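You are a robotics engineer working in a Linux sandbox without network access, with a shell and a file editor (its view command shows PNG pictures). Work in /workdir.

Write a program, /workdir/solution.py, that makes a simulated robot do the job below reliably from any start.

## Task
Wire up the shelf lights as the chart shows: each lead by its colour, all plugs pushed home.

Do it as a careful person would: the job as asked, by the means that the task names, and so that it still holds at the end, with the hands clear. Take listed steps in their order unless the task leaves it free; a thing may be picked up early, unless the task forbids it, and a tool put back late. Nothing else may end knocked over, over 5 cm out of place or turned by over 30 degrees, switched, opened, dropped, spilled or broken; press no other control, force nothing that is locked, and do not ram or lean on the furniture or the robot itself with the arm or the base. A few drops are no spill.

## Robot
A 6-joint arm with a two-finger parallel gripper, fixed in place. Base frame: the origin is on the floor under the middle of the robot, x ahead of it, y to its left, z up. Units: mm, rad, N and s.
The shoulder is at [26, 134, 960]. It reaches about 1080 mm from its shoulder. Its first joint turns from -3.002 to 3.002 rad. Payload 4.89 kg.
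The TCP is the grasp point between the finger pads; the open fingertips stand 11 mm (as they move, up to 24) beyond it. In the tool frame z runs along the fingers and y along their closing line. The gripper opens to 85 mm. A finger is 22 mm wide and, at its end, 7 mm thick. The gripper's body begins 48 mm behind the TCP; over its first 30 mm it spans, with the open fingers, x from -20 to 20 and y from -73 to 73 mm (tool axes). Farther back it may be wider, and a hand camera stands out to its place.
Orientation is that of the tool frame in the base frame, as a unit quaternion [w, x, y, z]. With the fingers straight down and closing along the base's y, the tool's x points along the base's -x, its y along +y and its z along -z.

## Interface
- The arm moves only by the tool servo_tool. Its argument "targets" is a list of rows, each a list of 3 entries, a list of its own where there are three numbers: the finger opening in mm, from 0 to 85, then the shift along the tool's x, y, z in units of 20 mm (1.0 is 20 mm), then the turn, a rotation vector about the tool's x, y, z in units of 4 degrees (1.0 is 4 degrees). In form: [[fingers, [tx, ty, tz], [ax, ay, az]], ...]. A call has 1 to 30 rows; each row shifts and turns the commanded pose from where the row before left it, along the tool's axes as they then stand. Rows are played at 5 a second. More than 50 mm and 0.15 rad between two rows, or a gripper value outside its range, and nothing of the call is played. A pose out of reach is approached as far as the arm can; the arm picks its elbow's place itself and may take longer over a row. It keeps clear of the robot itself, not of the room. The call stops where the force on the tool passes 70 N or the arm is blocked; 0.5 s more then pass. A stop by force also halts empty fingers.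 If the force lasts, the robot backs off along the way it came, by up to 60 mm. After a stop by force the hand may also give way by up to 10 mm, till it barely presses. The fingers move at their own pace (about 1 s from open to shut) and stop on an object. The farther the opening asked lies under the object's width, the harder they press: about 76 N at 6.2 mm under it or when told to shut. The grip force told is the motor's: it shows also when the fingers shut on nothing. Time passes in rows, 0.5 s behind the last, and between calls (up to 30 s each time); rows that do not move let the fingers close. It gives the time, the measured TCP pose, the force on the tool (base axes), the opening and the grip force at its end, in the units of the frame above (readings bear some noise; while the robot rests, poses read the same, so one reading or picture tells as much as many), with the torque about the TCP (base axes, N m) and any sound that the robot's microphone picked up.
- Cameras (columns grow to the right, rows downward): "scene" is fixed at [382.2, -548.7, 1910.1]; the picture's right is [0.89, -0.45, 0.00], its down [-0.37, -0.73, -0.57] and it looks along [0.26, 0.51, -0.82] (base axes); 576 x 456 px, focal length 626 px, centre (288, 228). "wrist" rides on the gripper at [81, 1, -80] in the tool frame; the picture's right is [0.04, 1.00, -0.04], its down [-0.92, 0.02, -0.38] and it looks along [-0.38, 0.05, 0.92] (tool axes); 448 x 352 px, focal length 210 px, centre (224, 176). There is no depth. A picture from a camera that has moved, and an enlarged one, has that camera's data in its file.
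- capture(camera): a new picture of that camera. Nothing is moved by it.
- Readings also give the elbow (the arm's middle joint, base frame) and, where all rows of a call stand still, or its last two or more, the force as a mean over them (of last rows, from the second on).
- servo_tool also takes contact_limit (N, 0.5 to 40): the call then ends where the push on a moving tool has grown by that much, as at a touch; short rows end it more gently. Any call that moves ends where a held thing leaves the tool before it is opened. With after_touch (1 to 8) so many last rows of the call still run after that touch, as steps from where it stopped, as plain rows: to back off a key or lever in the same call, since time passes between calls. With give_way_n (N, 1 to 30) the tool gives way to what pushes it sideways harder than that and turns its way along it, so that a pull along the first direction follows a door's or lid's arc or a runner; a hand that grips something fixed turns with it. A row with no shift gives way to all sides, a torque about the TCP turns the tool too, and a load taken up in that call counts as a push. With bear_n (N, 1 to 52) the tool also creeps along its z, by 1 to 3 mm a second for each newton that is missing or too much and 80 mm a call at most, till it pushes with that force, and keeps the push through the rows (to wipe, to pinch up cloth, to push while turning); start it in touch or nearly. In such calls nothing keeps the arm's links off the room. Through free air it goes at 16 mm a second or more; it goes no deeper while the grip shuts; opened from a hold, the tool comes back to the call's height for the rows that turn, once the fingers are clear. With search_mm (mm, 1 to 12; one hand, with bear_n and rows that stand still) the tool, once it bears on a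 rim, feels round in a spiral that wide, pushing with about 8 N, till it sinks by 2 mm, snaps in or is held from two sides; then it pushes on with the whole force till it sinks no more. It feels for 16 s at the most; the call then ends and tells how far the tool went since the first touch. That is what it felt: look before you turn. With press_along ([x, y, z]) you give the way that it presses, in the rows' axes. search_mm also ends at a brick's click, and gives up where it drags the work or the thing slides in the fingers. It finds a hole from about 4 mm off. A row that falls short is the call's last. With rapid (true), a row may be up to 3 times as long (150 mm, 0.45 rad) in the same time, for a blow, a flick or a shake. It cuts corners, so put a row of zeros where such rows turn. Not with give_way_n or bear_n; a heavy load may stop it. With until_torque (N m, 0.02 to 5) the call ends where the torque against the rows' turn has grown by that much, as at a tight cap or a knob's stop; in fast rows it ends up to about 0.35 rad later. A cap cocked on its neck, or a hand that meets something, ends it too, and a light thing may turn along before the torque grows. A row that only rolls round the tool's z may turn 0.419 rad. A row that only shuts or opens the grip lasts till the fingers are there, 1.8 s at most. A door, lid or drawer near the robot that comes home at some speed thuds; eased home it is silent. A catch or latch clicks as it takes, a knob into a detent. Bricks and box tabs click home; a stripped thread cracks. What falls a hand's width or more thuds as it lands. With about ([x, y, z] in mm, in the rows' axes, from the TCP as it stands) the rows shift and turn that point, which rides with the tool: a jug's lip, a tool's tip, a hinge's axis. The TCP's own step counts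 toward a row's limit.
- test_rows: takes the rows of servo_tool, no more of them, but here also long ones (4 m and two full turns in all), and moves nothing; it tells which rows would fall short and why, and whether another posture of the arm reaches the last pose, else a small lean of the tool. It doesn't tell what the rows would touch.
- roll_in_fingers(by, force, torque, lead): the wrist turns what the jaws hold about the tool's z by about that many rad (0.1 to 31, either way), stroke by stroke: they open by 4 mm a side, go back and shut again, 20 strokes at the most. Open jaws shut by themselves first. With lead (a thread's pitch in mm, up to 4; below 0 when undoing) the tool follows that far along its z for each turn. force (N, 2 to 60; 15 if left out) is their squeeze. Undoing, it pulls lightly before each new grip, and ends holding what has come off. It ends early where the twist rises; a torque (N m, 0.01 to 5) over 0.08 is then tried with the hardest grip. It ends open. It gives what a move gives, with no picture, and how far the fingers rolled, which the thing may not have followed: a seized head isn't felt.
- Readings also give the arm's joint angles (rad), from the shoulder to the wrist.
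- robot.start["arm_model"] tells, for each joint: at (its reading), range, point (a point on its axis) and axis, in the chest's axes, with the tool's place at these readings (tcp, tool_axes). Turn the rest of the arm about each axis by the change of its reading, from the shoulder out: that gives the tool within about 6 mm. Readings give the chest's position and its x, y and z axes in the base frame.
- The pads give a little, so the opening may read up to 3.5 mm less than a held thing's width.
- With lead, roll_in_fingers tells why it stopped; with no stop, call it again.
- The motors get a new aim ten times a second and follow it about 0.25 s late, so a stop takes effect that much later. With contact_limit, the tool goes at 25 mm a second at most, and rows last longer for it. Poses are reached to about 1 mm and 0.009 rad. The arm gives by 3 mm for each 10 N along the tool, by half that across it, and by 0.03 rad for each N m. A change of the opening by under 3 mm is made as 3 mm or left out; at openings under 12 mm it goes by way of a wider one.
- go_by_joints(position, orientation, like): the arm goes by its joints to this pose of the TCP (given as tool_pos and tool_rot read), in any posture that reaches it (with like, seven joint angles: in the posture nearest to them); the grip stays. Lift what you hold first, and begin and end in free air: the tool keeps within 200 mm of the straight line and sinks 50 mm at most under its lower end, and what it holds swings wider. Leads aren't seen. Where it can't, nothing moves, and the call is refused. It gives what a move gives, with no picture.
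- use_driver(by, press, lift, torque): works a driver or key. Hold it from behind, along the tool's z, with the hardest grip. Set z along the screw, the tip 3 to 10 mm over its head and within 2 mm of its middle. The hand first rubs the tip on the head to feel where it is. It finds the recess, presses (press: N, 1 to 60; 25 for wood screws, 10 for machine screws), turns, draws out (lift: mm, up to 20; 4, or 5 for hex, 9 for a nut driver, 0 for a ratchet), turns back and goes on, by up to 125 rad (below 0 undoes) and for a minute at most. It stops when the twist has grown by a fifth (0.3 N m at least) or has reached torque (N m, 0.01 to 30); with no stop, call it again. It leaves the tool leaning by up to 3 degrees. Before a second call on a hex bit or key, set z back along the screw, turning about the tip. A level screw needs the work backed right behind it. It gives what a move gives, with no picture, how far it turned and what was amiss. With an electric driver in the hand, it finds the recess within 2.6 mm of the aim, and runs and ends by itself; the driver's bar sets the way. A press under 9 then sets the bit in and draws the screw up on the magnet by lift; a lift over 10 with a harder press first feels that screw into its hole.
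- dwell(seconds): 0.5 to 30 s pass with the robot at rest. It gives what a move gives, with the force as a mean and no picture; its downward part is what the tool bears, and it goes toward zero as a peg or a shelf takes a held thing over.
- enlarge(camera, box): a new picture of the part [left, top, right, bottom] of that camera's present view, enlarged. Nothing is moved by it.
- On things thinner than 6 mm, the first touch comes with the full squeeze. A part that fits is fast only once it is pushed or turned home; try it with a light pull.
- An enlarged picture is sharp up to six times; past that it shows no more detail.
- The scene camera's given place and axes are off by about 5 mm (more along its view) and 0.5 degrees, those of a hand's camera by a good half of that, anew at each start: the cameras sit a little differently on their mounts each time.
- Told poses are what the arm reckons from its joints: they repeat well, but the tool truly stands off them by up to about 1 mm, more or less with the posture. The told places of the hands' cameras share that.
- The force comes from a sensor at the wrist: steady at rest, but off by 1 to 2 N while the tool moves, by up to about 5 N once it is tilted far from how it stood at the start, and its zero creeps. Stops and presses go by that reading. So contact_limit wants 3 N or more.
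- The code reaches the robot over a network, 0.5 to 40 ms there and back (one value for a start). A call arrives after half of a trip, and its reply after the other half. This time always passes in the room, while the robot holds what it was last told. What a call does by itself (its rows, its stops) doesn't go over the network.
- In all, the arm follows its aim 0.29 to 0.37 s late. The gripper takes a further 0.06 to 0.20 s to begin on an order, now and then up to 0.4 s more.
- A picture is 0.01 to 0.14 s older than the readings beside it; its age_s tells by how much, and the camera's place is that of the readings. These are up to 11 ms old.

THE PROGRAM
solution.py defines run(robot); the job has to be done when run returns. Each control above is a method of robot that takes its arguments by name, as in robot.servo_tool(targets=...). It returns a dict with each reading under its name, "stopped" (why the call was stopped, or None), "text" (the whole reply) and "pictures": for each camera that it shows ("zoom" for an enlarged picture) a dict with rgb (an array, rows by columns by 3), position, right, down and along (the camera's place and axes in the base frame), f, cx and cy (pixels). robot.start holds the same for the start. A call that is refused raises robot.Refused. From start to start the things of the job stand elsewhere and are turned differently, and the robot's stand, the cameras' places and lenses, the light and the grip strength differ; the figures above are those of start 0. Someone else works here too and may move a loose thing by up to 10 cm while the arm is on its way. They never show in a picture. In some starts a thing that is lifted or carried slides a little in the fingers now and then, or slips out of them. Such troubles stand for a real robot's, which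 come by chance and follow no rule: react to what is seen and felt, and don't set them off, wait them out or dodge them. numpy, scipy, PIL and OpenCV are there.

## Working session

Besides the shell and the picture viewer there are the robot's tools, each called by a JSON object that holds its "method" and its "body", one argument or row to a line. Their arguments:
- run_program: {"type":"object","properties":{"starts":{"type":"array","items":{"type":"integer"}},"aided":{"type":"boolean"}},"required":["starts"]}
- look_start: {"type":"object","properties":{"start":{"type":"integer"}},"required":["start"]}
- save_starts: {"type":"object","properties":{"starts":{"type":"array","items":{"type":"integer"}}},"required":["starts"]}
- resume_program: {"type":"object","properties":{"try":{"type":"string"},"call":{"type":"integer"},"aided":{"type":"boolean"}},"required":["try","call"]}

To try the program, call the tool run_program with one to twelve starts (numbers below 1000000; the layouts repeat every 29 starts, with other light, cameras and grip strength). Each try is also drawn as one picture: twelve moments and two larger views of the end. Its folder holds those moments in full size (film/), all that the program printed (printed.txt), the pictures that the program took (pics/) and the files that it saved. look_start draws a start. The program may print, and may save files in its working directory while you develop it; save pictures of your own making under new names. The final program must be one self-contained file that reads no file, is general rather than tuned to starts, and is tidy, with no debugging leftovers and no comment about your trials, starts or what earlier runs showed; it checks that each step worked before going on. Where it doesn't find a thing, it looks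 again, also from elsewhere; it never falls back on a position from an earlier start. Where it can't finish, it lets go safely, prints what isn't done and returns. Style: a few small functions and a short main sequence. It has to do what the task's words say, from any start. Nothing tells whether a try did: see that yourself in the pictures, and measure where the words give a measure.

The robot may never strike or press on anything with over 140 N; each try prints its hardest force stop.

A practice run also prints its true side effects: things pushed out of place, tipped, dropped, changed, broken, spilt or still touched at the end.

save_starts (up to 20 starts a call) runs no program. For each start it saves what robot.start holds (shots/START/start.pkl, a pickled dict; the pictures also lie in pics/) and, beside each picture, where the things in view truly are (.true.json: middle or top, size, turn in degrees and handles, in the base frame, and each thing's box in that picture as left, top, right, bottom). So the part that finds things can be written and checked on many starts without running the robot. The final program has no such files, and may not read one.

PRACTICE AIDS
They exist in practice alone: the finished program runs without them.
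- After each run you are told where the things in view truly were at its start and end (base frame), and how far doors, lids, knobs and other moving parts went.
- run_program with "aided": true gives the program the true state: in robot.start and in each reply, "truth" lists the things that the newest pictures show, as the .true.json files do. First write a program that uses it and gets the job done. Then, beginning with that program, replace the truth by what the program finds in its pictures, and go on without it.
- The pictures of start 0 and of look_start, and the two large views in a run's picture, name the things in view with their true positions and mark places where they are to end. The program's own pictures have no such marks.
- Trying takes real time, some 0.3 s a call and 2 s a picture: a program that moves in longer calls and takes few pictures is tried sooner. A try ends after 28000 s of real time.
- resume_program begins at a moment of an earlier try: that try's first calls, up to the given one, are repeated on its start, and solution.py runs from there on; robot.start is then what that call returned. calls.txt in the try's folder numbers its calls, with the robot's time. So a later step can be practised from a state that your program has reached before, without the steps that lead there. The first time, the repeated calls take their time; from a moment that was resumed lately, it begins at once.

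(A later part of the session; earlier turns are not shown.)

```bash
cd /workdir && cat src/c_see.py
```

```text
# From here on, places are in the bench frame: its origin is on the table under the socket of lamp 3,
# x points into the sockets and y runs to the left along the rail.
RAIL_ENDS, TABLE_ENDS = (-45, 762), (-255, 885)
BOX_HEIGHT, SOCKET_HEIGHT = 58.0, 35.0
PLUG_RADIUS, BODY_HALF, PIN_LENGTH, CABLE = 6.25, 13.0, 9.5, 4.3
# The chart: each colour's two sockets in the order of plugging, and the lead's length from plug to plug.
LEADS = {"black": (0, 1), "red": (2, 3), "blue": (9, 6), "green": (8, 5), "yellow": (7, 4)}
LENGTHS = {"black": 282, "red": 282, "blue": 442, "green": 402, "yellow": 362}
LOOP_DEPTH = 128.0


def patch(along, across, spacing=1.0):
    """Points that fill a rectangle and its mirror image across the x axis."""
    a, b = (np.linspace(*span, int((span[1] - span[0]) / spacing) + 1) for span in (along, across))
    return np.array([(x, side * y, 0) for x in a for y in b for side in (1, -1)])


def turned(points, yaw):
    return points @ Rotation.from_euler("z", yaw).as_matrix().T


def by_rail(points, margin):
    x, y = points[..., 0], points[..., 1]
    return (x > -margin) & (y > RAIL_ENDS[0] - margin) & (y < RAIL_ENDS[1] + margin)


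def apart(points, other):
    """The distance as seen from above."""
    return np.linalg.norm(points[..., :2] - other[..., :2], axis=-1)


def ramp(value, zero, one):
    return np.clip((value - zero) / (one - zero), 0, 1)


@dataclass
class Spot:
    """A plug's middle or a point of a cable, with the direction toward the lead's end."""
    pos: np.ndarray
    yaw: float
    score: float = 1.0

    def reversed(self):
        return Spot(self.pos, self.yaw + np.pi)


class Map:
    """How much each point of a level grid looks like each lead."""

    def __init__(self, low, high, z, cell):
        self.cell = cell
        self.grid = np.stack(np.broadcast_arrays(*np.mgrid[low[0]:high[0]:cell, low[1]:high[1]:cell], z), axis=-1)
        self.x, self.y = self.grid[..., 0], self.grid[..., 1]
        self.layers = {colour: np.zeros(self.x.shape, np.float32) for colour in LEADS}
        self.range = np.full(self.x.shape, np.inf)
        self.rgb = np.zeros(self.grid.shape, np.uint8) #DEV

    def add(self, view, usable):
        if usable.sum() < 100:
            return
        rgb = view.sample(self.grid)
        distance = np.where(usable, np.linalg.norm(self.grid - view.pos, axis=2), np.inf)
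        nearer = distance < self.range
        self.range[nearer] = distance[nearer]
        self.rgb[nearer] = rgb[nearer] #DEV
        rgb[~usable] = np.median(rgb[usable], axis=0)
        for colour, layer in colour_layers(rgb, self.cell).items():
            self.layers[colour][nearer] = layer[nearer]
        self.layers["black"][by_rail(self.grid, 12)] = 0  # the rail's shadow

    def read(self, layer, points):
        cells = (points[..., :2] - self.grid[0, 0, :2]) / self.cell
        return ndimage.map_coordinates(layer, np.moveaxis(cells, -1, 0), order=1)


def colour_layers(rgb, cell):
    """Tell the leads by their hue and by how they stand out from the table round them."""
    def tones(image):
        log = np.log(cv2.GaussianBlur(image.astype(np.float32), (0, 0), 0.7) + 8)
        return np.array([log[..., 0] - log[..., 1], log[..., 1] - log[..., 2], log.max(axis=2)])

    def disc(size):
        return cv2.getStructuringElement(cv2.MORPH_ELLIPSE, (int(size / cell) | 1,) * 2)

    red, yellow, light = own = tones(rgb)
    redder, yellower, lighter = own - tones(cv2.medianBlur(rgb, int(90 / cell) | 1))
    layers = {
        "red": ramp(redder, 0.12, 0.28) * ramp(red - yellow, 0, 0.15) * ramp(lighter + redder, -0.2, 0.1),
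        "yellow": ramp(yellower, 0.12, 0.3) * ramp(yellow - red, 0, 0.15) * ramp(lighter + yellower, -0.05, 0.2)
        * ramp(red, -0.15, -0.07),
        "green": ramp(red, -0.08, -0.2) * ramp(redder, -0.12, -0.25) * ramp(yellow, -0.05, 0.05),
        "blue": ramp(red + yellow, -0.25, -0.45) * ramp(yellow, -0.05, -0.15),
    }
    glare = ramp(light, 5.4, 5.5) * ramp(lighter - redder + 0.3 * yellower, 0.05, 0.13) \
        * ramp(red, -0.12, -0.06) * ramp(yellow, -0.03, 0.03)
    layers["yellow"] = np.maximum(layers["yellow"], glare * cv2.dilate(layers["yellow"], disc(17)))
    coloured = cv2.dilate(np.maximum.reduce(list(layers.values())), disc(5 * cell))
    greyer = np.clip(-redder - yellower, -0.4, 0.4) / np.clip(np.median(red + yellow), 0.25, 0.5)
    layers["black"] = ramp(np.minimum(-lighter, 0.7) + 0.75 * greyer, 0.6, 0.9) * (1 - coloured)
    return {colour: cv2.morphologyEx(layer, cv2.MORPH_CLOSE, disc(7)) for colour, layer in layers.items()}


# Parts of an outline with their weights: the colour is expected in some and not in the others.
PLUG_OUTLINE = [(patch((-12.5, 12.5), (0.75, 5.75), 1.25), 0.8), (patch((-21, -14), (0.5, 2.5)), 0.1),
                (patch((-34, -24), (0.5, 0.5)), 0.1), (patch((-12, 12), (7, 9), 2), -0.35),
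                (patch((14, 18), (3.5, 6)), -0.15), (patch((-19, -15), (5, 6.5)), -0.1),
                (patch((16, 28), (0.5, 1.5)), -0.1)]
SEATED_OUTLINE = [(patch((-12.5, -1), (0.75, 5.75), 1.25), 0.7), (patch((-22.5, -14), (0.5, 2.5)), 0.3),
                  (patch((-12, -1), (7, 9), 2), -0.3), (patch((-20, -13.5), (5, 6.5)), -0.2),
                  (patch((-30, -23.5), (3, 4)), -0.1)]
CABLE_OUTLINE = [(patch((-12, 12), (0.5, 1.5)), 1.0), (patch((-12, 12), (3, 5)), -0.7)]


def fit_outline(seen, colour, outline, pos, yaws, reach):
    """The best place for the outline within reach of pos, from coarse to fine."""
    points = np.concatenate([part for part, _ in outline])
    weights = np.concatenate([np.full(len(part), weight / len(part)) for part, weight in outline])
    for spread in (0.14, 0.05, 0.02, 0):
        places = pos + patch((-reach, reach), (0, reach), reach / 2)
        scores = np.array([seen.read(seen.layers[colour], places[:, None] + turned(points, yaw)) @ weights
                           for yaw in yaws])
        i, j = np.unravel_index(scores.argmax(), scores.shape)
        pos, yaws, reach = places[j], yaws[i] + np.linspace(-spread, spread, 5), reach / 2.5
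    return Spot(pos, yaws[0], scores.max())


def find_plugs(seen, colour):
    """The plugs of this colour, the clearest first."""
    thick = cv2.GaussianBlur(seen.layers[colour], (0, 0), 5 / seen.cell)
    fits, plugs = [], []
    while thick.max() > 0.5 and len(fits) < 8:
        peak = seen.grid.reshape(-1, 3)[thick.argmax()]
        fits.append(fit_outline(seen, colour, PLUG_OUTLINE, peak, np.arange(24) * np.pi / 12, 6))
        thick[np.hypot(seen.x - peak[0], seen.y - peak[1]) < 22] = 0
    for plug in sorted(fits, key=lambda fit: -fit.score):
        if plug.score > 0.62 and all(np.linalg.norm(plug.pos - other.pos) > 35 for other in plugs):
            plugs.append(plug)
    return plugs


def trace_cable(seen, colour, start):
    """Spots every 6 mm along the cable, backward from this one."""
    spots, reach, bends = [start], np.arange(2, 26, 2.0), np.linspace(-0.5, 0.5, 21)
    while len(spots) * 6 < LENGTHS[colour] - 48:
        last = spots[-1]
        ways = np.array([heading(last.yaw + bend) for bend in bends])
        scores = seen.read(seen.layers[colour], last.pos - reach[:, None, None] * ways).mean(axis=0)
        best = np.argmax(ndimage.gaussian_filter1d(scores, 1) - 0.3 * bends ** 2)
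        if scores[best] < 0.15:
            break
        spots.append(Spot(last.pos - 6 * ways[best], last.yaw + bends[best], 1.5 * scores[best]))
    return spots


def far_end(seen, colour, start, length):
    """The point so far backward along the lead, which is taken to run straight where it is not seen."""
    cable = trace_cable(seen, colour, start)[:int(length / 6) + 1]
    return cable[-1].pos - (length + 6 - 6 * len(cable)) * heading(cable[-1].yaw)
```

```bash
cd /workdir && cat src/d_plan.py
```

```text
class Bench:
    """What is known of the job: the sockets, which hold a plug, which snapped, and the grips tried."""

    def __init__(self, arm, camera, sockets):
        self.arm, self.camera = arm, camera
        self.plugged, self.snapped, self.gaps, self.tried = set(), set(), {}, []
        self.misses = 0  # overviews in a row that gave no grip
        left = sockets[0] - sockets[-1]
        arm.set_frame(np.array([*sockets[-1, :2], sockets[:, 2].mean() - SOCKET_HEIGHT]), np.arctan2(-left[0], left[1]))
        self.sockets = (sockets - arm.origin) @ arm.frame
        self.edge = self.find_edge()

    def look_down(self, target, distance, times, yaws=(0,), pitch=-0.15):
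        self.camera.aim(target, distance, *((yaw, lean, 0) for lean in np.arange(pitch, 0.7, 0.15) for yaw in yaws))
        return self.camera.zoom(self.camera.pixels(target), times)

    def find_edge(self):
        """The x of the table's front edge: the strongest line along the rail."""
        view = self.look_down(np.array([-200.0, 250, 0]), 330, 1.3)
        grid = Map((-290, 80), (-120, 420), 0, 1.0).grid
        picture = np.log(view.sample(grid) + 10.0)
        change = np.linalg.norm(picture[6:] - picture[:-6], axis=2)
        return grid[3 + ndimage.gaussian_filter1d(np.percentile(change, 40, axis=1), 2).argmax(), 0, 0]

    def inside(self, points):
        """How far the points are from going over the table's edge."""
        x, y = points[..., 0], points[..., 1]
        return np.minimum.reduce([x - self.edge, y - TABLE_ENDS[0], TABLE_ENDS[1] - y])

    def paint(self, seen, view):
        behind = seen.grid + (view.pos - seen.grid) * (BOX_HEIGHT - seen.grid[..., 2:]) / view.pos[2]
        free = (seen.x > self.edge + 3) & ~by_rail(seen.grid, 1) & ~by_rail(behind, 0)
        seen.add(view, free & self.camera.shows(view, seen.grid))

    def overview(self):
        """A map of the table before the rail; after misses it is taken from other places."""
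        seen = Map((self.edge, TABLE_ENDS[0]), (70, TABLE_ENDS[1]), 5, 1.0)
        stations = [-20, 215, 450, 690] if self.misses % 2 == 0 else [-130, 100, 330, 570, 740]
        for y in stations[::1 if self.arm.pos[1] < 330 else -1]:
            self.paint(seen, self.look_down(np.array([-125.0 + 20 * (self.misses % 3), y, 0]), 340, 1.45))
        return seen

    def close_up(self, pos, *orientation):
        seen = Map(pos - 60, pos + 60, pos[2], 0.5)
        self.paint(seen, self.look_down(pos, 200, 2.4, *orientation))
        return seen

    def open_sockets(self, colour):
        return [index for index in LEADS[colour] if index not in self.plugged]

    def anchors(self, colour):
        return [self.sockets[index] for index in LEADS[colour] if index in self.plugged]

    def queue(self):
        """The leads still to be plugged in, a half-done one first."""
        return sorted((c for c in LEADS if self.open_sockets(c)), key=lambda c: len(self.open_sockets(c)))

    def earlier(self, colour):
        """The leads that are plugged in before this one."""
        return set(LEADS) - set(self.queue()[self.queue().index(colour):])


OPENING = 20.0
FEEL_DEPTH = 4.0
CARRY_HEIGHT = 50.0
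HARDEST_PUSH = 57.0
PITCHES = (0, 0.12, 0.24, 0.36, 0.48)
FINGERTIPS = patch((-11, 11), (OPENING / 2, OPENING / 2 + 7), 1.75) + 24 * UP
# Points on the underside of the hand in the tool frame: fingertips, fingers, knuckles and camera.
HAND = np.concatenate([FINGERTIPS, patch((-11, 11), (23, 23), 2) + 14 * UP, patch((-20, 20), (0, 24), 8) - 14 * UP,
                       patch((-14, 14), (40, 40), 7) - 20 * UP, patch((-14, 14), (44, 44), 7) - 27 * UP,
                       patch((62, 110), (0, 24), 8) - 64 * UP])


@dataclass
class Grip:
    """A way to take a lead: at its plug, or at its cable so far behind the plug."""
    colour: str
    spot: Spot
    behind: float
    pos: np.ndarray
    angles: tuple
    firm: bool
    cost: float
    leading: bool = True


def obstacle_heights(bench, seen, colour):
    """How high the other leads stand over the map. After misses the hand may brush a finished loop aside."""
    heights = np.zeros(seen.x.shape)
    for other in set(LEADS) - {colour}:
        layer = seen.layers[other]
        thick = ndimage.maximum_filter(cv2.GaussianBlur(layer, (0, 0), 4 / seen.cell), int(13 / seen.cell)) > 0.8
        yields = bench.misses > 1 and not bench.open_sockets(other)
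        height = 0 if yields else np.where(thick, 2 * PLUG_RADIUS, CABLE)
        for anchor in bench.anchors(other):
            height = np.maximum(height, np.interp(apart(seen.grid, anchor), (30, 35) if yields else (50, 130), (42, 0)))
        heights = np.maximum(heights, height * (layer > 0.6))
    return heights


def loop_heights(bench, seen, colours):
    """How high these leads will stand over the map once they are plugged in."""
    loops = np.zeros(seen.x.shape, np.uint8)
    for colour in colours:
        first, second = bench.sockets[list(LEADS[colour])] - seen.grid[0, 0]
        cv2.ellipse(loops, (((first[1] + second[1]) / 2, first[0]), (abs(first[1] - second[1]), 2 * LOOP_DEPTH), 0), 1, 14)
    return loops * np.interp(-seen.x, (50, 115), (42, CABLE))


def free_room(bench, seen, colour):
    """The distance from each point of the map to another lead, the rail or the table's edge."""
    others = np.maximum.reduce([layer for other, layer in seen.layers.items() if other != colour])
    taken = ndimage.binary_opening(others > 0.6) | by_rail(seen.grid, 35) | (seen.x < bench.edge + 20)
    return ndimage.distance_transform_edt(~taken & np.isfinite(seen.range)) * seen.cell


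def grip_position(spot, angles):
    """The TCP's place with the fingertips on the table round the spot, clear of a plug's front."""
    axes, ahead = tool_axes(angles), heading(angles[0])
    tips = FINGERTIPS @ axes.T
    pos = spot.pos + ahead * (BODY_HALF - 3.5 - (tips @ ahead).max())
    upward = np.cross(ahead, axes[:, 1])
    return pos + upward * (-tips[:, 2].min() - pos[2]) / upward[2]


def socket_angles(bench, index, pitch):
    """The orientation in which a plug held at this pitch reaches the socket, or None."""
    held = (grip_position(Spot(PLUG_RADIUS * UP, 0), (0, pitch, 0)) - PLUG_RADIUS * UP) @ tool_axes((0, pitch, 0))
    choices = [(0, pitch, roll) for roll in (0, 0.12, 0.24, 0.36)]
    return next((a for a in choices if bench.arm.reaches(bench.sockets[index] - [8, 0, 0] + tool_axes(a) @ held, a)), None)


def plan_grip(bench, seen, heights, colour, spot, behind=0.0):
    """The best way to take the lead at this spot, or None. Only a firm grip will do for plugging in."""
    crossed, shared = (np.mean(seen.read(heights, spot.pos + turned(patch((-14, 12), (0, width)), spot.yaw)) > 2)
                       for width in (3, OPENING / 2 + 2))
    if crossed > 0.07 or spot.score < 0.6 or spot.pos[0] < bench.edge + 8 or 0 < behind < 40:
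        return None
    grips, rolls = [], [0] if behind else [0, 0.08, -0.08, 0.16, -0.16, 0.24, -0.24]
    for flip, pitch, roll in product((0, np.pi), PITCHES[:4] if behind else PITCHES, rolls):
        angles = (spot.yaw + flip, pitch, roll)
        pos = grip_position(spot, angles)
        hand = pos + HAND @ tool_axes(angles).T
        tall = np.where(hand[:, 0] > 70, 300, BOX_HEIGHT + CABLE) * by_rail(hand, 2)
        rest = (np.maximum(seen.read(heights, hand), tall) - hand[:, 2]).max()
        if rest + 17 * abs(roll) > (0.5 if behind else CABLE + 0.2) or not bench.arm.reaches(pos + 25 * UP, angles):
            continue
        firm = not (behind or flip or abs(roll) > 0.1) and \
            socket_angles(bench, bench.open_sockets(colour)[0], pitch) is not None
        cost = (not firm) + 0.7 * (rest > 0.5) + (2 if behind else 0.5) * pitch + 2 * abs(roll) + 0.05 * flip
        if behind:
            cost += 3 * (shared > 0.05)
        elif shared > 0.11:
            pos = pos + (CABLE + FEEL_DEPTH) * UP  # stay above the cable that lies beside the plug
        grips.append(Grip(colour, spot, behind, pos, angles, firm, cost))
    return min(grips, key=lambda grip: grip.cost, default=None)


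def hidden_end(bench, seen, colour, known):
    """Like a loose end, for one whose plug is not made out: it begins farthest from the known end."""
    labels, _ = ndimage.label((seen.layers[colour] > 0.5) & ~by_rail(seen.grid, 30))
    points = seen.grid[(labels > 0) & (np.bincount(labels.flat)[labels] > 120)]
    points = points[np.all([apart(points, end) < LENGTHS[colour] for end in known], axis=0)].reshape(-1, 3)
    if not len(points):
        return []
    origin = known[0] if known else points.mean(axis=0)
    far = points[apart(points, origin).argmax()]
    tip, back = (points[apart(points, far) < reach].mean(axis=0) for reach in (6, 25))
    last = trace_cable(seen, colour, Spot(tip, yaw_of(back - tip)))[:12][-1]
    cable = trace_cable(seen, colour, last.reversed())
    missing = LENGTHS[colour] - max(apart(last.pos, origin), 6 * len(cable))
    unseen = np.clip(missing, 30, 130 if bench.anchors(colour) else 340) if bench.inside(last.pos) < 15 else 10
    return [(spot, unseen + 6 * i) for i, spot in enumerate(cable[:30])]


def loose_ends(bench, seen, colour):
    """For each loose end, the leading one first: its spots and how far they lie behind the plug."""
    anchors, ends = bench.anchors(colour), []
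    plugs = [plug for plug in find_plugs(seen, colour)
             if all(45 < apart(plug.pos, anchor) < LENGTHS[colour] + 20 for anchor in anchors)][:2 - len(anchors)]
    for plug in plugs:
        cable = trace_cable(seen, colour, Spot(plug.pos - 24 * heading(plug.yaw), plug.yaw))
        ends.append([(plug, 0.0)] + [(spot, 24.0 + 6 * i) for i, spot in enumerate(cable[:36])])
    if len(plugs) + len(anchors) < 2:
        ends.append(hidden_end(bench, seen, colour, anchors + [plug.pos for plug in plugs]))
    first, second = bench.sockets[list(LEADS[colour]), 1]
    return sorted(filter(None, ends),
                  key=lambda end: (bench.inside(end[0][0].pos) > 15, end[0][0].pos[1] * (second - first)))


def study(bench):
    """An overview, with a closer look at each end of the next lead that it leaves in doubt."""
    seen = bench.overview()
    for (spot, behind), *_ in loose_ends(bench, seen, bench.queue()[0]):
        if behind or spot.score < 0.72:
            print('   closer', spot.pos.round(), round(spot.score, 2), round(behind)) #DEV
            bench.paint(seen, bench.look_down(spot.pos, 200, 2.4))
    return seen


def lead_grips(bench, seen, colour, ends):
    """All ways to take this lead now. Its trailing plug is a last resort if it lies beyond a plugged lead."""
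    heights = obstacle_heights(bench, seen, colour)
    goal, taken = bench.sockets[bench.open_sockets(colour)[0], 1], bench.sockets[list(bench.plugged), 1]
    for end in ends:
        for grip in filter(None, (plan_grip(bench, seen, heights, colour, *place) for place in end)):
            if end is not ends[0]:
                beyond = np.any((taken - goal) * (taken - grip.spot.pos[1]) < 0)
                grip = replace(grip, leading=False, cost=grip.cost + 2.2 + 2 * beyond)
            grip.cost += 1.5 * any(grip.behind and apart(grip.pos, anchor) < 130 for anchor in bench.anchors(colour))
            grip.cost += sum(1.2 for old in bench.tried if (old.colour, old.firm) == (colour, grip.firm)
                             and np.linalg.norm(old.spot.pos - grip.spot.pos) < 20)
            yield grip


def drag_route(bench, seen, grip):
    """Places and yaws for a lead's first plug that leave its second one in free room, not beyond a plugged lead."""
    first, second = bench.sockets[list(LEADS[grip.colour]), 1]
    way, length = np.sign(first - second), LENGTHS[grip.colour]
    slack = length - 48 - np.hypot(seen.x, seen.y - first)
    turning = first + way * (15 + 3 * np.maximum(slack, 0))
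    score = np.minimum(free_room(bench, seen, grip.colour), 38) - np.maximum(0.15 * slack, -slack)
    for y in bench.sockets[list(bench.plugged), 1]:
        score -= 30 * (way * (second - y) > 0) * (way * (seen.y - y) < 35)
    score[(way * (seen.y - first) > 0) | (turning > bench.sockets[0, 1] + 20) | (turning < -110)] = -np.inf
    best = np.unravel_index(score.argmax(), score.shape)
    lane, end = np.clip(seen.x[best] + 25, bench.edge + 85, -65), turning[best]
    start = grip.spot.pos[1] + way * min(80, 0.4 * way * (end - grip.spot.pos[1]))
    print('   tail aim', seen.grid[best], score[best].round(), 'end', end) #DEV
    stops = [(start, length / 3), (end - way * 30, length / 3), (end, CARRY_HEIGHT)]
    if grip.leading:
        stops = [(y, z) for y, z in stops if way * (y - grip.spot.pos[1]) > 20]
    else:
        stops[0] = (end - way * 0.8 * length, length)
    return [(np.array([lane, y, z]), way * 1.45) for y, z in stops]


def towed(end, start, places):
    """Where a lead's end goes, as if on a stiff link, when a spot of the lead is moved from start to each place."""
    length = apart(end, start)
    for hand in np.linspace(start, places, 15):
        end = hand + length * unit((end - hand) * [1, 1, 0])
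    return end


def safe_places(bench, seen, grip):
    """Where the gripped spot can go without pulling on a plugged end or pushing a loose one off the table."""
    start, rest = grip.spot.pos, max(LENGTHS[grip.colour] - grip.behind, 30)
    places = seen.grid[25:int(-bench.edge) - 55:10, 155:-120:10].reshape(-1, 3)
    safe = apart(places, start) < 320
    if (seen.layers[grip.colour][seen.x < bench.edge + 12] > 0.6).sum() > 12:
        safe &= places[:, 0] > min(start[0] - 5, -70)
    if bench.anchors(grip.colour):
        return places[safe & (apart(places, bench.anchors(grip.colour)[0]) < rest - 25)]
    rear, carried = far_end(seen, grip.colour, grip.spot, rest), ramp(rest, 300, 100)
    after = (1 - carried) * towed(rear, start, places) + carried * (rear + places - start)
    return places[safe & (bench.inside(after) > min(35, bench.inside(rear)))]


def layings(bench, seen, grip, end, hoist):
    """Safe places, each with a turn of the hand and how the plug at this end will lie then."""
    spot, places = grip.spot, safe_places(bench, seen, grip)
    if not grip.behind:
        return [(place, turn, Spot(place, spot.yaw + turn)) for place, turn in product(places, np.linspace(-1, 1, 5))]
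    if hoist:
        return [(place, wrap(yaw - spot.yaw), Spot(place + grip.behind * heading(yaw), yaw))
                for place in places if abs(place[0] - 0.7 * bench.edge) < 15 for yaw in (-np.pi / 2, np.pi / 2)]
    pulling = places[(places - spot.pos) @ unit(end - spot.pos) < -25]
    return [(place, wrap(yaw_of(plug - place) - yaw_of(end - spot.pos)), Spot(plug, yaw_of(plug - place)))
            for place, plug in zip(pulling, towed(end, spot.pos, pulling))]


def best_first(bench, seen, grip, loops, options):
    """The layings sorted by how free the plug will lie and stay, and by how little they disturb."""
    anchors = bench.anchors(grip.colour)
    finished = sum((seen.layers[c] for c in LEADS if not bench.open_sockets(c)), np.zeros(seen.x.shape))
    room = np.minimum(free_room(bench, seen, grip.colour), ndimage.distance_transform_edt(loops == 0) + 5)

    def cost(option):
        place, turn, plug = option
        snags = seen.read(finished, np.linspace(grip.spot.pos, place, 100)).max() > 0.6
        off_lane = 0 if grip.leading else abs(place[0] - 0.6 * bench.edge)
        here, ahead = seen.read(room, np.array([plug.pos, plug.pos + 35 * len(anchors) * heading(plug.yaw)]))
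        overhang = max(0, 30 - bench.inside(place - 90 * heading(grip.spot.yaw + turn)))
        spring = sum(max(0, 0.76 * LENGTHS[grip.colour] - apart(plug.pos, anchor)) for anchor in anchors)
        return 0.06 * apart(grip.spot.pos, place) + 20 * snags + 4 * abs(turn) + 0.3 * (off_lane + overhang + spring) \
            - min(32, here, ahead + 12)

    return sorted((option for option in options if abs(option[1]) < 1.8), key=cost)


def aside_route(bench, seen, grip):
    """Poses that bring the gripped spot to where its plug can be taken firmly, or None.
    An end that hangs over the table's edge is lifted first; if its lead is loose, it is hoisted clear and laid out."""
    loops = loop_heights(bench, seen, bench.earlier(grip.colour))
    end = far_end(seen, grip.colour, grip.spot.reversed(), grip.behind)
    hangs, low = bool(bench.inside(end) < 0), 16 if grip.behind else 30
    hoist = hangs and not bench.anchors(grip.colour)
    high = max(60, grip.behind + 30) if hoist else 60 if hangs else low
    options = best_first(bench, seen, grip, loops, layings(bench, seen, grip, end, hoist))
    for heights, (place, turn, plug) in product((loops, 0 * loops), options):
        angles = (grip.angles[0] + turn, grip.angles[1], 0)
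        stops = np.array([(-70, plug.pos[1], high)] * hoist + [(*place[:2], low)])
        if bench.inside(plug.pos) > 20 and all(bench.arm.reaches(stop + 25 * UP, angles) for stop in stops):
            again = plan_grip(bench, seen, heights, grip.colour, plug)
            if again and again.firm:
                return [(np.array([*grip.spot.pos[:2], high]), grip.angles)] + [(stop, angles) for stop in stops]
    return None


def gets_covered(bench, seen, colour, plug):
    """Whether the rail or the next lead's loop will keep the fingers from this plug."""
    heights = loop_heights(bench, seen, bench.earlier(bench.queue()[1]))
    return plan_grip(bench, seen, heights, colour, plug) is None


def choose_grip(bench, seen):
    """The next grip: first a plug that would be covered, then the next lead. Poor ones wait for more misses."""
    grips = []
    for rank, colour in enumerate(bench.queue()):
        ends = loose_ends(bench, seen, colour)
        urgent = rank and ends and gets_covered(bench, seen, colour, ends[0][0][0]) \
            and sum(old.colour == colour for old in bench.tried) < 4
        grips += [replace(grip, firm=False, cost=grip.cost - 3) if urgent and grip.leading else
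                  replace(grip, cost=grip.cost + rank + 5 * bool(rank)) for grip in lead_grips(bench, seen, colour, ends)]
    grips = sorted((grip for grip in grips if grip.cost < 3 + 3 * bench.misses), key=lambda grip: grip.cost)
    return next((grip for grip in grips if grip.firm or aside_route(bench, seen, grip)), None)
```

```bash
cd /workdir && cat src/e_act.py; cat src/z_dev.py; cat build.sh; cat ed.py
```

```text
def tip_height(arm):
    return arm.pos[2] + (FINGERTIPS @ arm.axes[2]).min()


def rise(arm, height, **options):
    """Draw the hand up along its fingers' plane till the fingertips are at this height."""
    upward = np.cross(heading(arm.angles[0]), arm.axes[:, 1])
    return arm.move(arm.pos + upward * max(0, height - tip_height(arm)) / upward[2], step=12, rest=0, **options)


def let_go(arm):
    """Open and lift the hand clear. A loop that hangs on the fingers is slackened till it slides off."""
    if arm.opening != OPENING:
        arm.grip(OPENING)
    for limit in range(6, 22, 2):
        if rise(arm, 130, contact_limit=limit):
            break
        arm.move(arm.pos + [np.clip(-55 - arm.pos[0], 0, 20), 0, 0], step=5, contact_limit=6)


def feel_table(bench, seen):
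    """Touch a bare place of the table and count heights from there."""
    arm = bench.arm
    room = np.minimum(free_room(bench, seen, None), 35) - 0.04 * np.abs(seen.y - 250)
    place = seen.grid.reshape(-1, 3)[room.argmax()]
    arm.move(place + 45 * UP, (0, 0, 0))
    touched = not arm.move(place + 5 * UP, step=2.5, contact_limit=4)
    print('table', tip_height(arm).round(1), 'edge', bench.edge) #DEV
    if touched and abs(tip_height(arm)) < 3:
        bench.sockets -= tip_height(arm) * UP
        arm.origin += tip_height(arm) * UP
        arm.note(arm.reply)
    let_go(arm)


def recheck(bench, grip):
    """Plan the grip anew from close by; None if the lead is no longer there."""
    colour, yaw = grip.colour, grip.spot.yaw
    pos = np.array([*grip.spot.pos[:2], CABLE / 2 if grip.behind else PLUG_RADIUS])
    seen = bench.close_up(pos, (grip.angles[0], 0))
    if grip.behind:
        spot = fit_outline(seen, colour, CABLE_OUTLINE, pos, yaw + np.linspace(-0.3, 0.3, 5), 4)
        spots = [fit_outline(seen, colour, CABLE_OUTLINE, s.pos, [s.yaw], 1) for s in trace_cable(seen, colour, spot)[:6]]
    else:
        spots = [plug for plug in find_plugs(seen, colour) if np.linalg.norm(plug.pos - pos) < 25][:1]
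    show('close', seen, spots) #DEV
    heights = obstacle_heights(bench, seen, colour)
    grips = (plan_grip(bench, seen, heights, colour, spot, grip.behind + 6 * i) for i, spot in enumerate(spots))
    return next((replace(found, leading=grip.leading, firm=found.firm and grip.firm) for found in grips if found), None)


def holds(arm, grip):
    return 0.6 < arm.width < 8 if grip.behind else 10.5 < arm.width < 15


def take(arm, grip):
    """Feel down to the table and shut the fingers. Gives the gripped spot in the tool frame, or None."""
    upward = np.cross(heading(grip.angles[0]), tool_axes(grip.angles)[:, 1])
    arm.move(grip.pos + 70 * upward, grip.angles, rest=0)
    arm.move(grip.pos + 28 * upward, grip.angles, step=5, contact_limit=5)
    arm.move(grip.pos - FEEL_DEPTH * upward, grip.angles, step=2.5, contact_limit=4)
    height = tip_height(arm)
    print('   touch', height.round(1), 'off', (arm.pos - grip.pos).round(1), end=' ') #DEV
    if height > (2.5 if grip.behind else 6):
        return None
    arm.grip(0)
    print('width', arm.width) #DEV
    if not holds(arm, grip):
        return None
    grip.firm &= height < 2.2
    return (np.array([*grip.spot.pos[:2], min(height, 1.5) + arm.width / 2]) - arm.pos) @ arm.axes * [1, 0, 1]


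def carry(arm, held, place, angles):
    """Bring the held spot to the place; False if the lead caught on something or slipped out."""
    return arm.move(place - tool_axes(angles) @ held, angles, step=10, rest=0, contact_limit=6)


def put_down(arm):
    if arm.width > 0.6:
        arm.move(arm.pos - (tip_height(arm) - 2) * UP, step=5, contact_limit=4)
    let_go(arm)


def move_aside(bench, seen, grip, held):
    route = aside_route(bench, seen, grip) #DEV
    if route: print('   aside', route[-1][0], np.round(route[-1][1][0] - grip.angles[0] + grip.spot.yaw, 2), 'hangs' * bool(route[0][0][2] > 50), 'hoist' * (len(route) > 2)) #DEV
    for pose in aside_route(bench, seen, grip) or []:
        if not carry(bench.arm, held, *pose):
            print('   FAILED aside') #DEV
            break


def force_step(arm, force):
    """A small shift toward pushing into the socket with this force, and not sideways."""
    return np.clip((arm.force + [force, 0, 0]) / [4, 8, 8], -4, 3)


def gap_to(bench, index, held):
    return bench.sockets[index, 0] - BODY_HALF - (bench.arm.pos + bench.arm.axes @ held)[0]


def push_home(bench, index, held):
    """Push harder step by step till the plug snaps in, then ease off. One that jams is rocked about its pin."""
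    arm, socket = bench.arm, bench.sockets[index]
    rocking = [] if index in bench.snapped else 4 * [0.05] + 6 * [-0.05] + 2 * [0.05]
    for tilt in 7 * [0] + rocking:
        if not arm.heard_snap:
            angles = arm.angles + [0, tilt, 0]
            shift = np.minimum(force_step(arm, HARDEST_PUSH), [gap_to(bench, index, held) + 2, 3, 3])
            arm.move(socket + tool_axes(angles) @ ((arm.pos - socket) @ arm.axes) + shift, angles, step=1.5)
            print('      press', arm.heard_snap, round(gap_to(bench, index, held), 1), arm.force.round(1), arm.width, round(arm.angles[1], 2)) #DEV
    if arm.heard_snap:
        bench.snapped.add(index)
    for _ in range(10):
        if arm.force[0] < -7:
            arm.move(arm.pos + force_step(arm, 0), step=1.5)


def insert(bench, index, held):
    """Put the held plug into the socket before it. False if its pin finds no way in."""
    arm = bench.arm
    arm.heard_snap = False

    def entered():
        return arm.heard_snap or gap_to(bench, index, held) < PIN_LENGTH - 2 or "held from two sides" in arm.reply["text"]

    arm.move(arm.pos + [gap_to(bench, index, held) + 4, 0, 0], step=1.2, contact_limit=24)
    print('   push snap', arm.heard_snap, round(gap_to(bench, index, held), 1), arm.force.round(1), arm.width) #DEV
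    if not entered():
        arm.move(arm.pos, bear_n=20, search_mm=5, press_along=list(arm.axes[0]))
        print('   search snap', arm.heard_snap, round(gap_to(bench, index, held), 1), arm.force.round(1), arm.width, arm.reply['stopped']) #DEV
    if not entered():
        return False
    push_home(bench, index, held)
    return True


def plug_in(bench, seen, grip, held):
    """Carry the firmly held plug to its socket and push it home. A trailing plug first lifts its lead clear."""
    arm, index = bench.arm, bench.open_sockets(grip.colour)[0]
    socket, pitch = bench.sockets[index], grip.angles[1]
    angles = socket_angles(bench, index, pitch)
    height = CARRY_HEIGHT if grip.leading else LENGTHS[grip.colour]
    route = [(np.array([min(grip.spot.pos[0], -60), grip.spot.pos[1], height]), grip.angles)]
    if not bench.anchors(grip.colour):
        route += [(place, (yaw, pitch, 0)) for place, yaw in drag_route(bench, seen, grip)]
    route += [(np.array([-70, socket[1], CARRY_HEIGHT]), angles), (socket - [34, 0, 0], angles)]
    if not (rise(arm, CARRY_HEIGHT - 10, contact_limit=6)
            and all(carry(arm, held, *pose) and holds(arm, grip) for pose in route)):
        print('   FAILED carry') #DEV
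        return
    arm.move(socket - [32, 0, 0] - tool_axes(angles) @ held, angles, contact_limit=6)
    snap_hand(bench, held, 'before') #DEV
    if not (holds(arm, grip) and insert(bench, index, held)):
        snap_hand(bench, held, 'failed') #DEV
        arm.move(arm.pos - [40, 0, 0], step=3)
        outward = np.sign(socket[1] - bench.sockets[list(LEADS[grip.colour]), 1].mean())
        carry(arm, held, socket - [70, 0, 0], (outward * (-1.2 if bench.anchors(grip.colour) else 1.2), pitch, 0))
        print('   FAILED insert') #DEV
        return
    let_go(arm)
    bench.plugged.add(index)
    confirm(bench, index)


def stands_out(bench, index):
    """How far the plug in this socket is seen to stand out; None if none of its colour is seen."""
    colour = next(colour for colour in LEADS if index in LEADS[colour])
    middle = bench.sockets[index] - [BODY_HALF, 0, 0]
    seen = bench.close_up(middle, (np.pi / 2,), 0.15)
    plug = fit_outline(seen, colour, SEATED_OUTLINE, middle - [3, 0, 0], [0], 4)
    show('seat', seen, [plug]) #DEV
    print('   seat', index, (plug.pos - middle).round(1), round(plug.yaw, 2), round(plug.score, 2)) #DEV
    return middle[0] - plug.pos[0] if plug.score > 0.55 and abs(plug.pos[1] - middle[1]) < 3 else None


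def push_again(bench, index):
    """Take the cable right behind the plug and push on the plug's back; False if no lead is there."""
    arm = bench.arm
    angles = next(filter(None, (socket_angles(bench, index, pitch) for pitch in PITCHES)))
    axes = tool_axes(angles)
    held = 17 * UP + (11 / np.cos(angles[1]) + BODY_HALF) * axes[0]
    pos = bench.sockets[index] - [BODY_HALF + 8, 0, 0] - axes @ held
    arm.move(pos - 50 * axes[:, 2], angles)
    if arm.move(pos, angles, step=5, contact_limit=5):
        arm.grip(0)
    found, arm.heard_snap = arm.width > 0.6, False
    print('   again', index, arm.width) #DEV
    snap_hand(bench, held, 'again') #DEV
    if found and arm.opening == 0:
        push_home(bench, index, held)
    snap_hand(bench, held, 'again') #DEV
    let_go(arm)
    return found


def confirm(bench, index):
    """A plug that snapped in and is seen not to have moved since is home; any other is pushed again."""
    gap = stands_out(bench, index)
    if index in bench.snapped and gap is not None and gap < bench.gaps.setdefault(index, gap) + 1.5:
        return
    bench.gaps.pop(index, None)
    if not push_again(bench, index):
        bench.plugged.discard(index)
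        bench.snapped.discard(index)


def handle(bench, seen, planned):
    """Take a lead and either plug it in or lay it where that can be done."""
    arm = bench.arm
    bench.tried.append(planned)
    grip = recheck(bench, planned)
    print('   recheck', grip and (grip.spot.pos.round(1), np.round(grip.angles, 2), round(grip.spot.score, 2), grip.firm)) #DEV
    held = take(arm, grip) if grip else None
    if held is not None: snap_hand(bench, held, 'taken') #DEV
    if held is None: print('   FAILED take') #DEV
    if held is None:
        let_go(arm)
    elif grip.firm:
        plug_in(bench, seen, grip, held)
    else:
        move_aside(bench, seen, grip, held)
    if arm.opening < OPENING:
        put_down(arm)


def wire_up(bench):
    feel_table(bench, bench.overview())
    for _ in range(60):
        keep(bench, _) #DEV
        seen = study(bench)
        grip = choose_grip(bench, seen)
        show('over', seen, sum((find_plugs(seen, c) for c in LEADS), []), grip) #DEV
        print(_, 't', bench.arm.reply['time'], grip and (grip.colour, grip.spot.pos.round(), round(grip.spot.yaw, 2), round(grip.behind), grip.firm, round(grip.cost, 1))) #DEV
        if grip:
            handle(bench, seen, grip)
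        bench.misses = 0 if grip else bench.misses + 1
        if not bench.queue() or bench.misses == 3:
            for index in sorted(bench.plugged):
                confirm(bench, index)
        if not bench.queue() or bench.misses > 4:
            break


def run(robot):
    arm = Arm(robot)
    camera = Camera(robot, arm)
    measured = (measure_sockets(camera, rough) for rough in find_sockets(robot, camera))
    sockets = next((found for found in measured if found is not None), None)
    if sockets is None:
        print("Not done: the sockets were not found, so no lead is plugged in.")
        return
    arm.grip(OPENING)
    bench = Bench(arm, camera, sockets)
    try:
        wire_up(bench)
    except robot.Refused as refusal:
        print(f"The robot refused a call: {refusal}")
        put_down(arm)
    show('over', bench.overview(), []) #DEV
    arm.move(np.array([-160.0, 330, 250]), (0, 0, 0))
    missing = ", ".join(colour for colour in LEADS if not bench.snapped.issuperset(LEADS[colour]))
    print(f"Not done: a plug has not snapped home on these leads: {missing}." if missing else "All ten plugs are home.")


np.set_printoptions(precision=1, suppress=True, linewidth=200, legacy='1.25')
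_n = [0]
def keep(bench, step):
    import pickle
    a, c = bench.arm, bench.camera
    pickle.dump(dict(origin=a.origin, frame=a.frame, shoulder=a.shoulder, mount=vars(replace(c.mount, rgb=None)), error=c.error, call=_W[0].n,
                     bench={k: v for k, v in vars(bench).items() if k not in ('arm', 'camera', 'tried')}), open('s%02d.pkl' % step, 'wb'))
_W = [None]
def show(name, seen, spots, grip=None):
    _n[0] += 1
    cv2.imwrite('d%03d_%s.jpg' % (_n[0], name), draw_map(seen, spots, [grip.spot] if grip else []))
def snap_hand(bench, held, name):
    _n[0] += 1
    v = bench.camera.zoom(bench.camera.pixels(bench.arm.pos + bench.arm.axes @ held), 4)
    cv2.imwrite('d%03d_%s.png' % (_n[0], name), v.rgb[..., ::-1])
    import pickle
    pickle.dump(dict(view=vars(v), pos=bench.arm.pos, axes=bench.arm.axes, held=held, angles=bench.arm.angles, width=bench.arm.width), open('d%03d_%s.pkl' % (_n[0], name), 'wb'))
_run = run
_print = print
def run(robot):
    global print
    log = open('log.txt', 'w', buffering=1)
    lines = []
    def print(*a, **k):
        _print(*a, **k, file=log); lines.append(' '.join(map(str, a)))
    class W:
        start = robot.start; Refused = robot.Refused; n = 0
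        def __getattr__(s, name):
            def f(**k):
                r = getattr(robot, name)(**k); W.n += 1
                ex = [l for l in r['text'].split('\n') if l.startswith('heard') or 'short' in l]
                if name == 'servo_tool' and (r['stopped'] and (k.get('contact_limit') in (None, 5, 6) or 'as much as was asked' not in r['stopped']) or (ex and ex != ['heard: snap'])):
                    print('   [call %d t %.0f %s %s F %s w %s]' % (W.n, r['time'], (r['stopped'] or '')[:110], ex, r['wrist_force'], r['grip_width']))
                return r
            return f
    _W[0] = W
    _run(W())
    _print(lines[-1], 'failed steps', sum('FAILED' in l for l in lines), 'aside', sum('aside' in l for l in lines))
#!/bin/bash
cd /workdir
if [ "$1" = final ]; then cat src/[a-e]_*.py | grep -v '#DEV' > solution.py; else cat src/[a-e]_*.py dbg.py src/z_dev.py > solution.py; fi
python3 -c "import solution"
import re
def sub(f,a,b,n=1):
    s=open(f).read(); assert s.count(a)>=1,(f,a)
    if n==1: assert s.count(a)==1,(f,a)
    open(f,'w').write(s.replace(a,b))
def func(f,name,new):
    s=open(f).read()
    i=s.index('\ndef %s('%name)+1
    m=re.search(r'\n\n\n',s[i:]); j=i+m.start()+1 if m else len(s)
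    open(f,'w').write(s[:i]+new.lstrip('\n')+s[j:] if new else s[:i]+s[j+2:])
A,B,C,D,E=['src/'+n+'.py' for n in ('a_base','b_survey','c_see','d_plan','e_act')]
```

```bash
cd /workdir && cat sm.py mp.py ev.py bk4.py t8.py hx.py ov2.py; ls runs | tail -30; cat dbg.py
```

```text
import sys,re
from ev import *
def brief(h):
    L=h.split('\n'); s=re.sub(r'array|[\(\)\[\]\',]| t [\d.]+','',L[0]); s=re.sub(r'\s+',' ',s).replace('True','F').replace('False','-').replace('. 5.','').replace('. ',' ')
    for l in L[1:]:
        l=l.strip()
        if l.startswith('recheck'): s+=' | rc '+('None' if 'None' in l else l.split('), ')[-1][:-1].replace('True','F').replace('False','-'))
        elif l.startswith('touch'): s+=' t'+l.split()[1]+(' w'+l.split()[-1] if 'width' in l and 'FAILED' not in l else '')
        elif l.startswith('aside'): s+=' aside'+re.sub(r'\s+',' ',l[5:]).replace('30.]','').replace('16.]','').replace('[','')
        elif l.startswith('tail'): s+=' tail'+re.sub(r'\s+',' ',l[8:]).split('5.]')[0].replace('[','')
        elif l.startswith(('seat','search','again','FAILED','closer')): s+=' '+' '.join(l.split()[:2])
        elif l.startswith('[call'): s+=' !'+l.split()[1]
    return s
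if __name__=='__main__':
  for a in sys.argv[1:]:
    r,i,j=a.split(':'); print('==',r)
    for h,g in steps('runs/'+r)[int(i):int(j)]: print(brief(h))
import cv2,numpy as np,glob,pickle,solution as S
def from_jpg(f):
    im=cv2.imread(f); im=im[:im.shape[0]//2][::-1,::-1,::-1].copy()
    m=S.Map((70-im.shape[0],-300),(70,-300+im.shape[1]),5,1.0); m.rgb=im.copy()
    ok=cv2.erode((cv2.morphologyEx(im.max(2),cv2.MORPH_CLOSE,np.ones((17,17)))>15).astype(np.uint8),np.ones((3,3)))>0
    im[~ok]=np.median(im[ok],axis=0); m.range[ok]=1
    for c,l in S.colour_layers(im,1.0).items():
        m.uppermost[c]=(l>0.5)&ok; m.layers[c]=cv2.morphologyEx(l,cv2.MORPH_CLOSE,S.disc(7))*ok
    m.layers['black'][S.by_rail(m.grid,12)]=0
    return m
def bench(R,step):
    d=pickle.load(open('%s/s%02d.pkl'%(R,step),'rb'))
    arm=S.Arm.__new__(S.Arm); arm.shoulder,arm.origin,arm.frame=d['shoulder'],d['origin'],d['frame']
    b=S.Bench.__new__(S.Bench); b.tried=[]; b.misses=0; b.__dict__.update(d['bench'],arm=arm); return b
def over(R,step):
    f=sorted(glob.glob(R+'/d*over.jpg'))[step]; m=from_jpg(f)
    for z in glob.glob(R+'/m'+f.split('/')[-1][1:4]+'.npz'):
        z=np.load(z); m.range=np.where(z['shown'],1,np.inf)
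        for i,c in enumerate(S.LEADS): m.layers[c]=z['layers'][i].astype(np.float32)/100; m.uppermost[c]=z['upper'][i]
    return m
import json
def rebuild(R,step,n=4):
    d=pickle.load(open('%s/s%02d.pkl'%(R,step),'rb')); b=bench(R,step)
    cam=S.Camera.__new__(S.Camera); cam.arm,cam.error,cam.mount,cam.size=b.arm,d['error'],S.View(**d['mount']),np.array([448,352]); b.camera=cam
    ps=sorted(glob.glob(R+'/pics/*zoom.png'),key=lambda f:int(f.split('/')[-1].split('_')[0]))
    calls=[int(l.split()[0]) for l in open(R+'/calls.txt') if 'enlarge' in l]
    m=S.Map((b.edge,S.TABLE_ENDS[0]),(70,S.TABLE_ENDS[1]),5,1.0)
    for p in [p for p,c in zip(ps,calls) if c>d['call']][:n]:
        j=json.load(open(p[:-3]+'json')); j['rgb']=cv2.imread(p)[...,::-1].copy()
        v=S.view_of(j); b.arm.axes=b.arm.frame.T@v.axes@cam.mount.axes.T
        b.paint(m,v.corrected(cam.error).in_frame(b.arm.origin,b.arm.frame))
    return b,m
def views(R):
    d=pickle.load(open('%s/s00.pkl'%R,'rb')); b=bench(R,0)
    cam=S.Camera.__new__(S.Camera); cam.arm,cam.error,cam.mount,cam.size=b.arm,d['error'],S.View(**d['mount']),np.array([448,352]); b.camera=cam
    ps=sorted(glob.glob(R+'/pics/*zoom.png'),key=lambda f:int(f.split('/')[-1].split('_')[0]))
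    calls=[int(l.split()[0]) for l in open(R+'/calls.txt') if 'enlarge' in l]
    starts=[pickle.load(open(f,'rb'))['call'] for f in sorted(glob.glob(R+'/s[0-9][0-9].pkl'))]
    for p,c in zip(ps,calls):
        j=json.load(open(p[:-3]+'json'))
        if c>starts[0] and 2.2<j['f']/cam.mount.f<2.6:
            j['rgb']=cv2.imread(p)[...,::-1].copy(); v=S.view_of(j); b.arm.axes=b.arm.frame.T@v.axes@cam.mount.axes.T
            yield b,int(np.searchsorted(starts,c))-1,v.corrected(cam.error).in_frame(b.arm.origin,b.arm.frame)
import glob,re,os,cv2
def steps(R):
    """list of (header+lines, files) per step"""
    txt=open(R+'/log.txt').read()
    parts=re.split(r'\n(?=\d+ t )',txt)[1:]
    fs=sorted(f for f in glob.glob(R+'/d[0-9][0-9][0-9]_*') if not f.endswith('pkl'))
    groups=[]
    for f in fs:
        if 'over' in f: groups.append([])
        if groups: groups[-1].append(f)
    return list(zip(parts,groups))
def lab(f,t,half=False):
    im=cv2.imread(f)
    if half: im=im[:im.shape[0]//2].copy()
    cv2.putText(im,t,(3,14),0,0.45,(255,255,255),1); return im
def callof(R,f):
    import numpy as np
    im=cv2.imread(glob.glob(R+'/'+f+'*.png')[0])
    for p in glob.glob(R+'/pics/*zoom.png'):
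        q=cv2.imread(p)
        if q.shape==im.shape and np.abs(q.astype(int)-im).mean()<0.5: return p
def inhand(f,t=''):
    import pickle,numpy as np,solution as S
    d=pickle.load(open(f[:-3]+'pkl','rb')); v=S.View(**d['view']); im=v.rgb[...,::-1].copy()
    c=d['pos']+d['axes']@d['held']; a=S.heading(d['angles'][0]); l=d['axes'][:,1]; u=np.cross(a,l)
    for x,r in ((13,6.25),(-13,6.25),(22.5,2.5),(-23,3)):
        P=v.project(np.array([c+a*x+r*(l*np.cos(k)+u*np.sin(k)) for k in np.linspace(0,6.28,24)]))
        cv2.polylines(im,[P.round().astype(int)],True,(255,255,255))
    P=v.project(np.array([d['pos']+d['axes']@[x,y,24] for x,y in ((11,13),(11,-13),(-11,-13),(-11,13))]))
    cv2.polylines(im,[P.round().astype(int)],True,(0,255,255))
    cv2.putText(im,f[5:-4]+t,(3,18),0,0.6,(255,255,255),1)
    return im
def callno(R,f):
    p=callof(R,f); ps=sorted(glob.glob(R+'/pics/*zoom.png'),key=lambda f:int(f.split('/')[-1].split('_')[0]))
    return [l for l in open(R+'/calls.txt') if 'enlarge' in l][ps.index(p)].strip()
from mp import *
import os,inspect,sys
from multiprocessing import Pool
if not os.path.exists('v/adds.pkl'):
    D=[]; add=S.Map.add; cur=[]
    S.Map.add=lambda m,v,u:cur.append((v,np.packbits(u)))
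    for R in sorted(glob.glob('runs/027*')+glob.glob('runs/029_start[12]?')+['runs/031_start18']):
        ks=[k for k in range(4) if bench(R,k).open_sockets('black')]
        for k in ks if '031' not in R else []:
            cur=[]; b,m=rebuild(R,k); D.append(('%s:%d'%(R[14:],k),len(b.open_sockets('black')),((b.edge,-250),(70,915),5,1.0),cur))
        for b,k,v in views(R):
            c=v.on_level(np.array([224.,176]),6.25)
            if abs(b.arm.axes[0,1])>0.999 and c[0]>-30 or k not in ks+[11,13]*('029_start18' in R): continue
            for cell in (0.5,1.0):
                cur=[]; b.paint(S.Map(c-60,c+60,6.25,cell),v); D.append(('%s:%d%s'%(R[14:],k,'cC'[cell>0.5]),0,(c-60,c+60,6.25,cell),cur))
    S.Map.add=add; pickle.dump([(a,b,c,[(vars(v),u) for v,u in d]) for a,b,c,d in D],open('v/adds.pkl','wb'))
D=pickle.load(open('v/adds.pkl','rb'))
src=inspect.getsource(S.colour_layers)
def variant(subs):
    s=src
    for a,b in subs: assert a in s,a; s=s.replace(a,b)
    ns=dict(vars(S)); exec(s,ns); return ns['colour_layers']
def mapof(d):
    m=S.Map(*d[2])
    for v,u in d[3]: m.add(S.View(**v),np.unpackbits(u)[:m.x.size].reshape(m.x.shape)>0)
    return m
def ev(subs):
    S.colour_layers=variant(subs); true,false,close,yf=[],[],{},[]
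    for i,d in enumerate(D):
        m=mapof(d); n=d[1]
        P=[p for p in S.find_plugs(m,'black') if n==2 or np.hypot(p.pos[0],p.pos[1]-671)>45]
        if n:
            true+=[(round(float(x),2),d[0]) for x in ([p.score for p in P]+[0,0])[:n]]; false+=[(round(float(p.score),2),d[0],int(p.pos[0])) for p in P[n:]]
            if d[0].endswith(':0'): yf.append(([p.score for p in S.find_plugs(m,'yellow')]+[0,0,0])[1:3])
        else: close[d[0],i]=max([p.score for p in P],default=0)
    return true,false,close,np.array(yf)
def compare(V):
    res=Pool(2).map(ev,V)
    keys=[k for k in res[0][2] if max(r[2][k] for r in res)>0.7]
    for v,(true,false,close,yf) in zip(V,res):
        c=sorted((round(float(close[k]),2),k[0]) for k in keys)
        print([b for a,b in v],'\n over',sorted(true)[:5],np.median([t[0] for t in true]),'\n false',sorted(false)[::-1][:4],'\n close',c[:6],np.median([t[0] for t in c]),'\n yellow',np.sort(yf[:,0])[:4].round(2).tolist(),np.sort(yf[:,1])[-4:].round(2).tolist())
if __name__=='__main__':
    W='np.clip(0.75 / max(0.1, np.median(red + yellow)), 1.5, 3) * greyer'
    compare([[],[('1.5 * greyer',W)],[('1.5 * greyer',W.replace('0.75','0.9'))],[('1.5 * greyer',W),('60 / cell','90 / cell')]])
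from mp import *
from mont import mont
import sys,time
ims=[]
for a in sys.argv[1:]:
    r,ks=a.split(':')
    for k in map(int,ks.split(',')):
        b,m=rebuild('runs/'+r,k)
        for b.misses in range(5):
            t=time.time(); g=S.choose_grip(b,m)
            if g: break
        print(r,k,b.misses,g and (g.colour,g.spot.pos[:2].round(),round(g.spot.yaw,2),round(g.behind),g.firm,round(g.cost,1)),round(time.time()-t,1),end=' ')
        S.carry=lambda *a,**k:True
        if g and not g.firm: t=time.time(); S.move_aside(b,m,g,17*S.UP); print(round(time.time()-t,1),end=' ')
        else: print()
        im=m.rgb[...,::-1].copy(); im[S.loop_heights(b,m,S.LEADS)>0]//=2; ims.append(im[::-1,::-1][50:].copy())
mont(ims,'v/a.png',2,0.7)
import pickle,glob
def harness(pk,index,body):
    d=pickle.load(open(pk,'rb'))
    s=open('hx.txt').read()%(d['pos'].tolist(),d['axes'].tolist(),d['held'].tolist(),index)+body
    open('solution.py','w').write(''.join(open(f).read() for f in sorted(glob.glob('src/[a-e]_*.py')))+"_n=[0]\nnp.set_printoptions(precision=1, suppress=True, linewidth=200, legacy='1.25')\n"+s)

def resume(R,step,body='    wire_up(bench)\n',steps=60):
    d=pickle.load(open('%s/s%02d.pkl'%(R,step),'rb')); print('call',d['call'])
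    src=''.join(open(f).read() for f in sorted(glob.glob('src/[a-e]_*.py'))).replace('    feel_table(bench, bench.overview())\n','').replace('range(60)','range(%d)'%steps)
    open('solution.py','w').write(src+"""
def run(robot):
    import pickle
    d=pickle.loads(%r)
    arm=Arm.__new__(Arm); arm.robot,arm.opening,arm.reply,arm.heard_snap=robot,OPENING,robot.start,False
    arm.shoulder,arm.origin,arm.frame=d['shoulder'],d['origin'],d['frame']; arm.note(robot.start)
    camera=Camera.__new__(Camera); camera.robot,camera.arm,camera.error,camera.mount,camera.size=robot,arm,d['error'],View(**d['mount']),np.array([448,352])
    bench=Bench.__new__(Bench); bench.__dict__.update(d['bench'],arm=arm,camera=camera,tried=[],misses=0)
"""%pickle.dumps(d)+body+"    show('over', bench.overview(), []); print(bench.plugged,bench.snapped)\n"+open('dbg.py').read()+open('src/z_dev.py').read())
import sys,cv2,numpy as np
from ev import *
from mont import mont
ims=[]
for a in sys.argv[2:]:
    r,ks=a.split(':'); fs=sorted(glob.glob('runs/'+r+'/d*over.jpg'))
    for k in map(int,ks.split(',')):
        im=lab(fs[k],'',True)[50:].copy(); cv2.putText(im,'%s:%d'%(r[9:],k),(20,16),0,0.6,(255,255,255),1); ims.append(im)
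mont(ims,'v/a.png',2 if len(ims)>3 else 1,float(sys.argv[1]))
035_start2003
035_start2005
035_start2027
035_start2901
035_start2903
035_start2908
035_start2909
035_start2910
035_start2911
035_start2912
035_start2917
035_start2920
036_start2910
037_start2910
038_start2005
039_start2005
040_start2005
041_start2005
042_start2005
042_start2910
042_start5800
042_start5802
042_start5804
042_start5806
042_start5807
042_start5811
042_start5812
042_start5815
042_start5821
042_start5823
import cv2,numpy as np
COL={'black':(200,200,200),'red':(0,0,255),'yellow':(0,220,255),'green':(0,200,0),'blue':(255,100,0)}
def draw_map(m,spots=(),traces=()):
    a=m.rgb[...,::-1].copy();b=np.clip(sum(m.layers[c][...,None]*np.array(COL[c]) for c in COL),0,255).astype(np.uint8)
    a=a[::-1,::-1].copy();b=b[::-1,::-1].copy()
    px=lambda p:(int(round((m.y.max()-p[1])/m.cell)),int(round((m.x.max()-p[0])/m.cell)))
    for s in spots:
        d=np.array([np.cos(s.yaw),np.sin(s.yaw),0]);n=np.array([-d[1],d[0],0])
        cv2.polylines(a,[np.array([px(s.pos+d*u+n*v) for u,v in((13,6.25),(23,0),(13,-6.25),(-13,-6.25),(-13,6.25))])],True,(255,255,255))
        cv2.putText(b,'%.2f'%s.score,px(s.pos+[-20,10,0]),0,0.45,(255,255,255))
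    for s in traces: cv2.circle(a,px(s.pos),1,(255,255,255),-1)
    return np.vstack([a,b])
```

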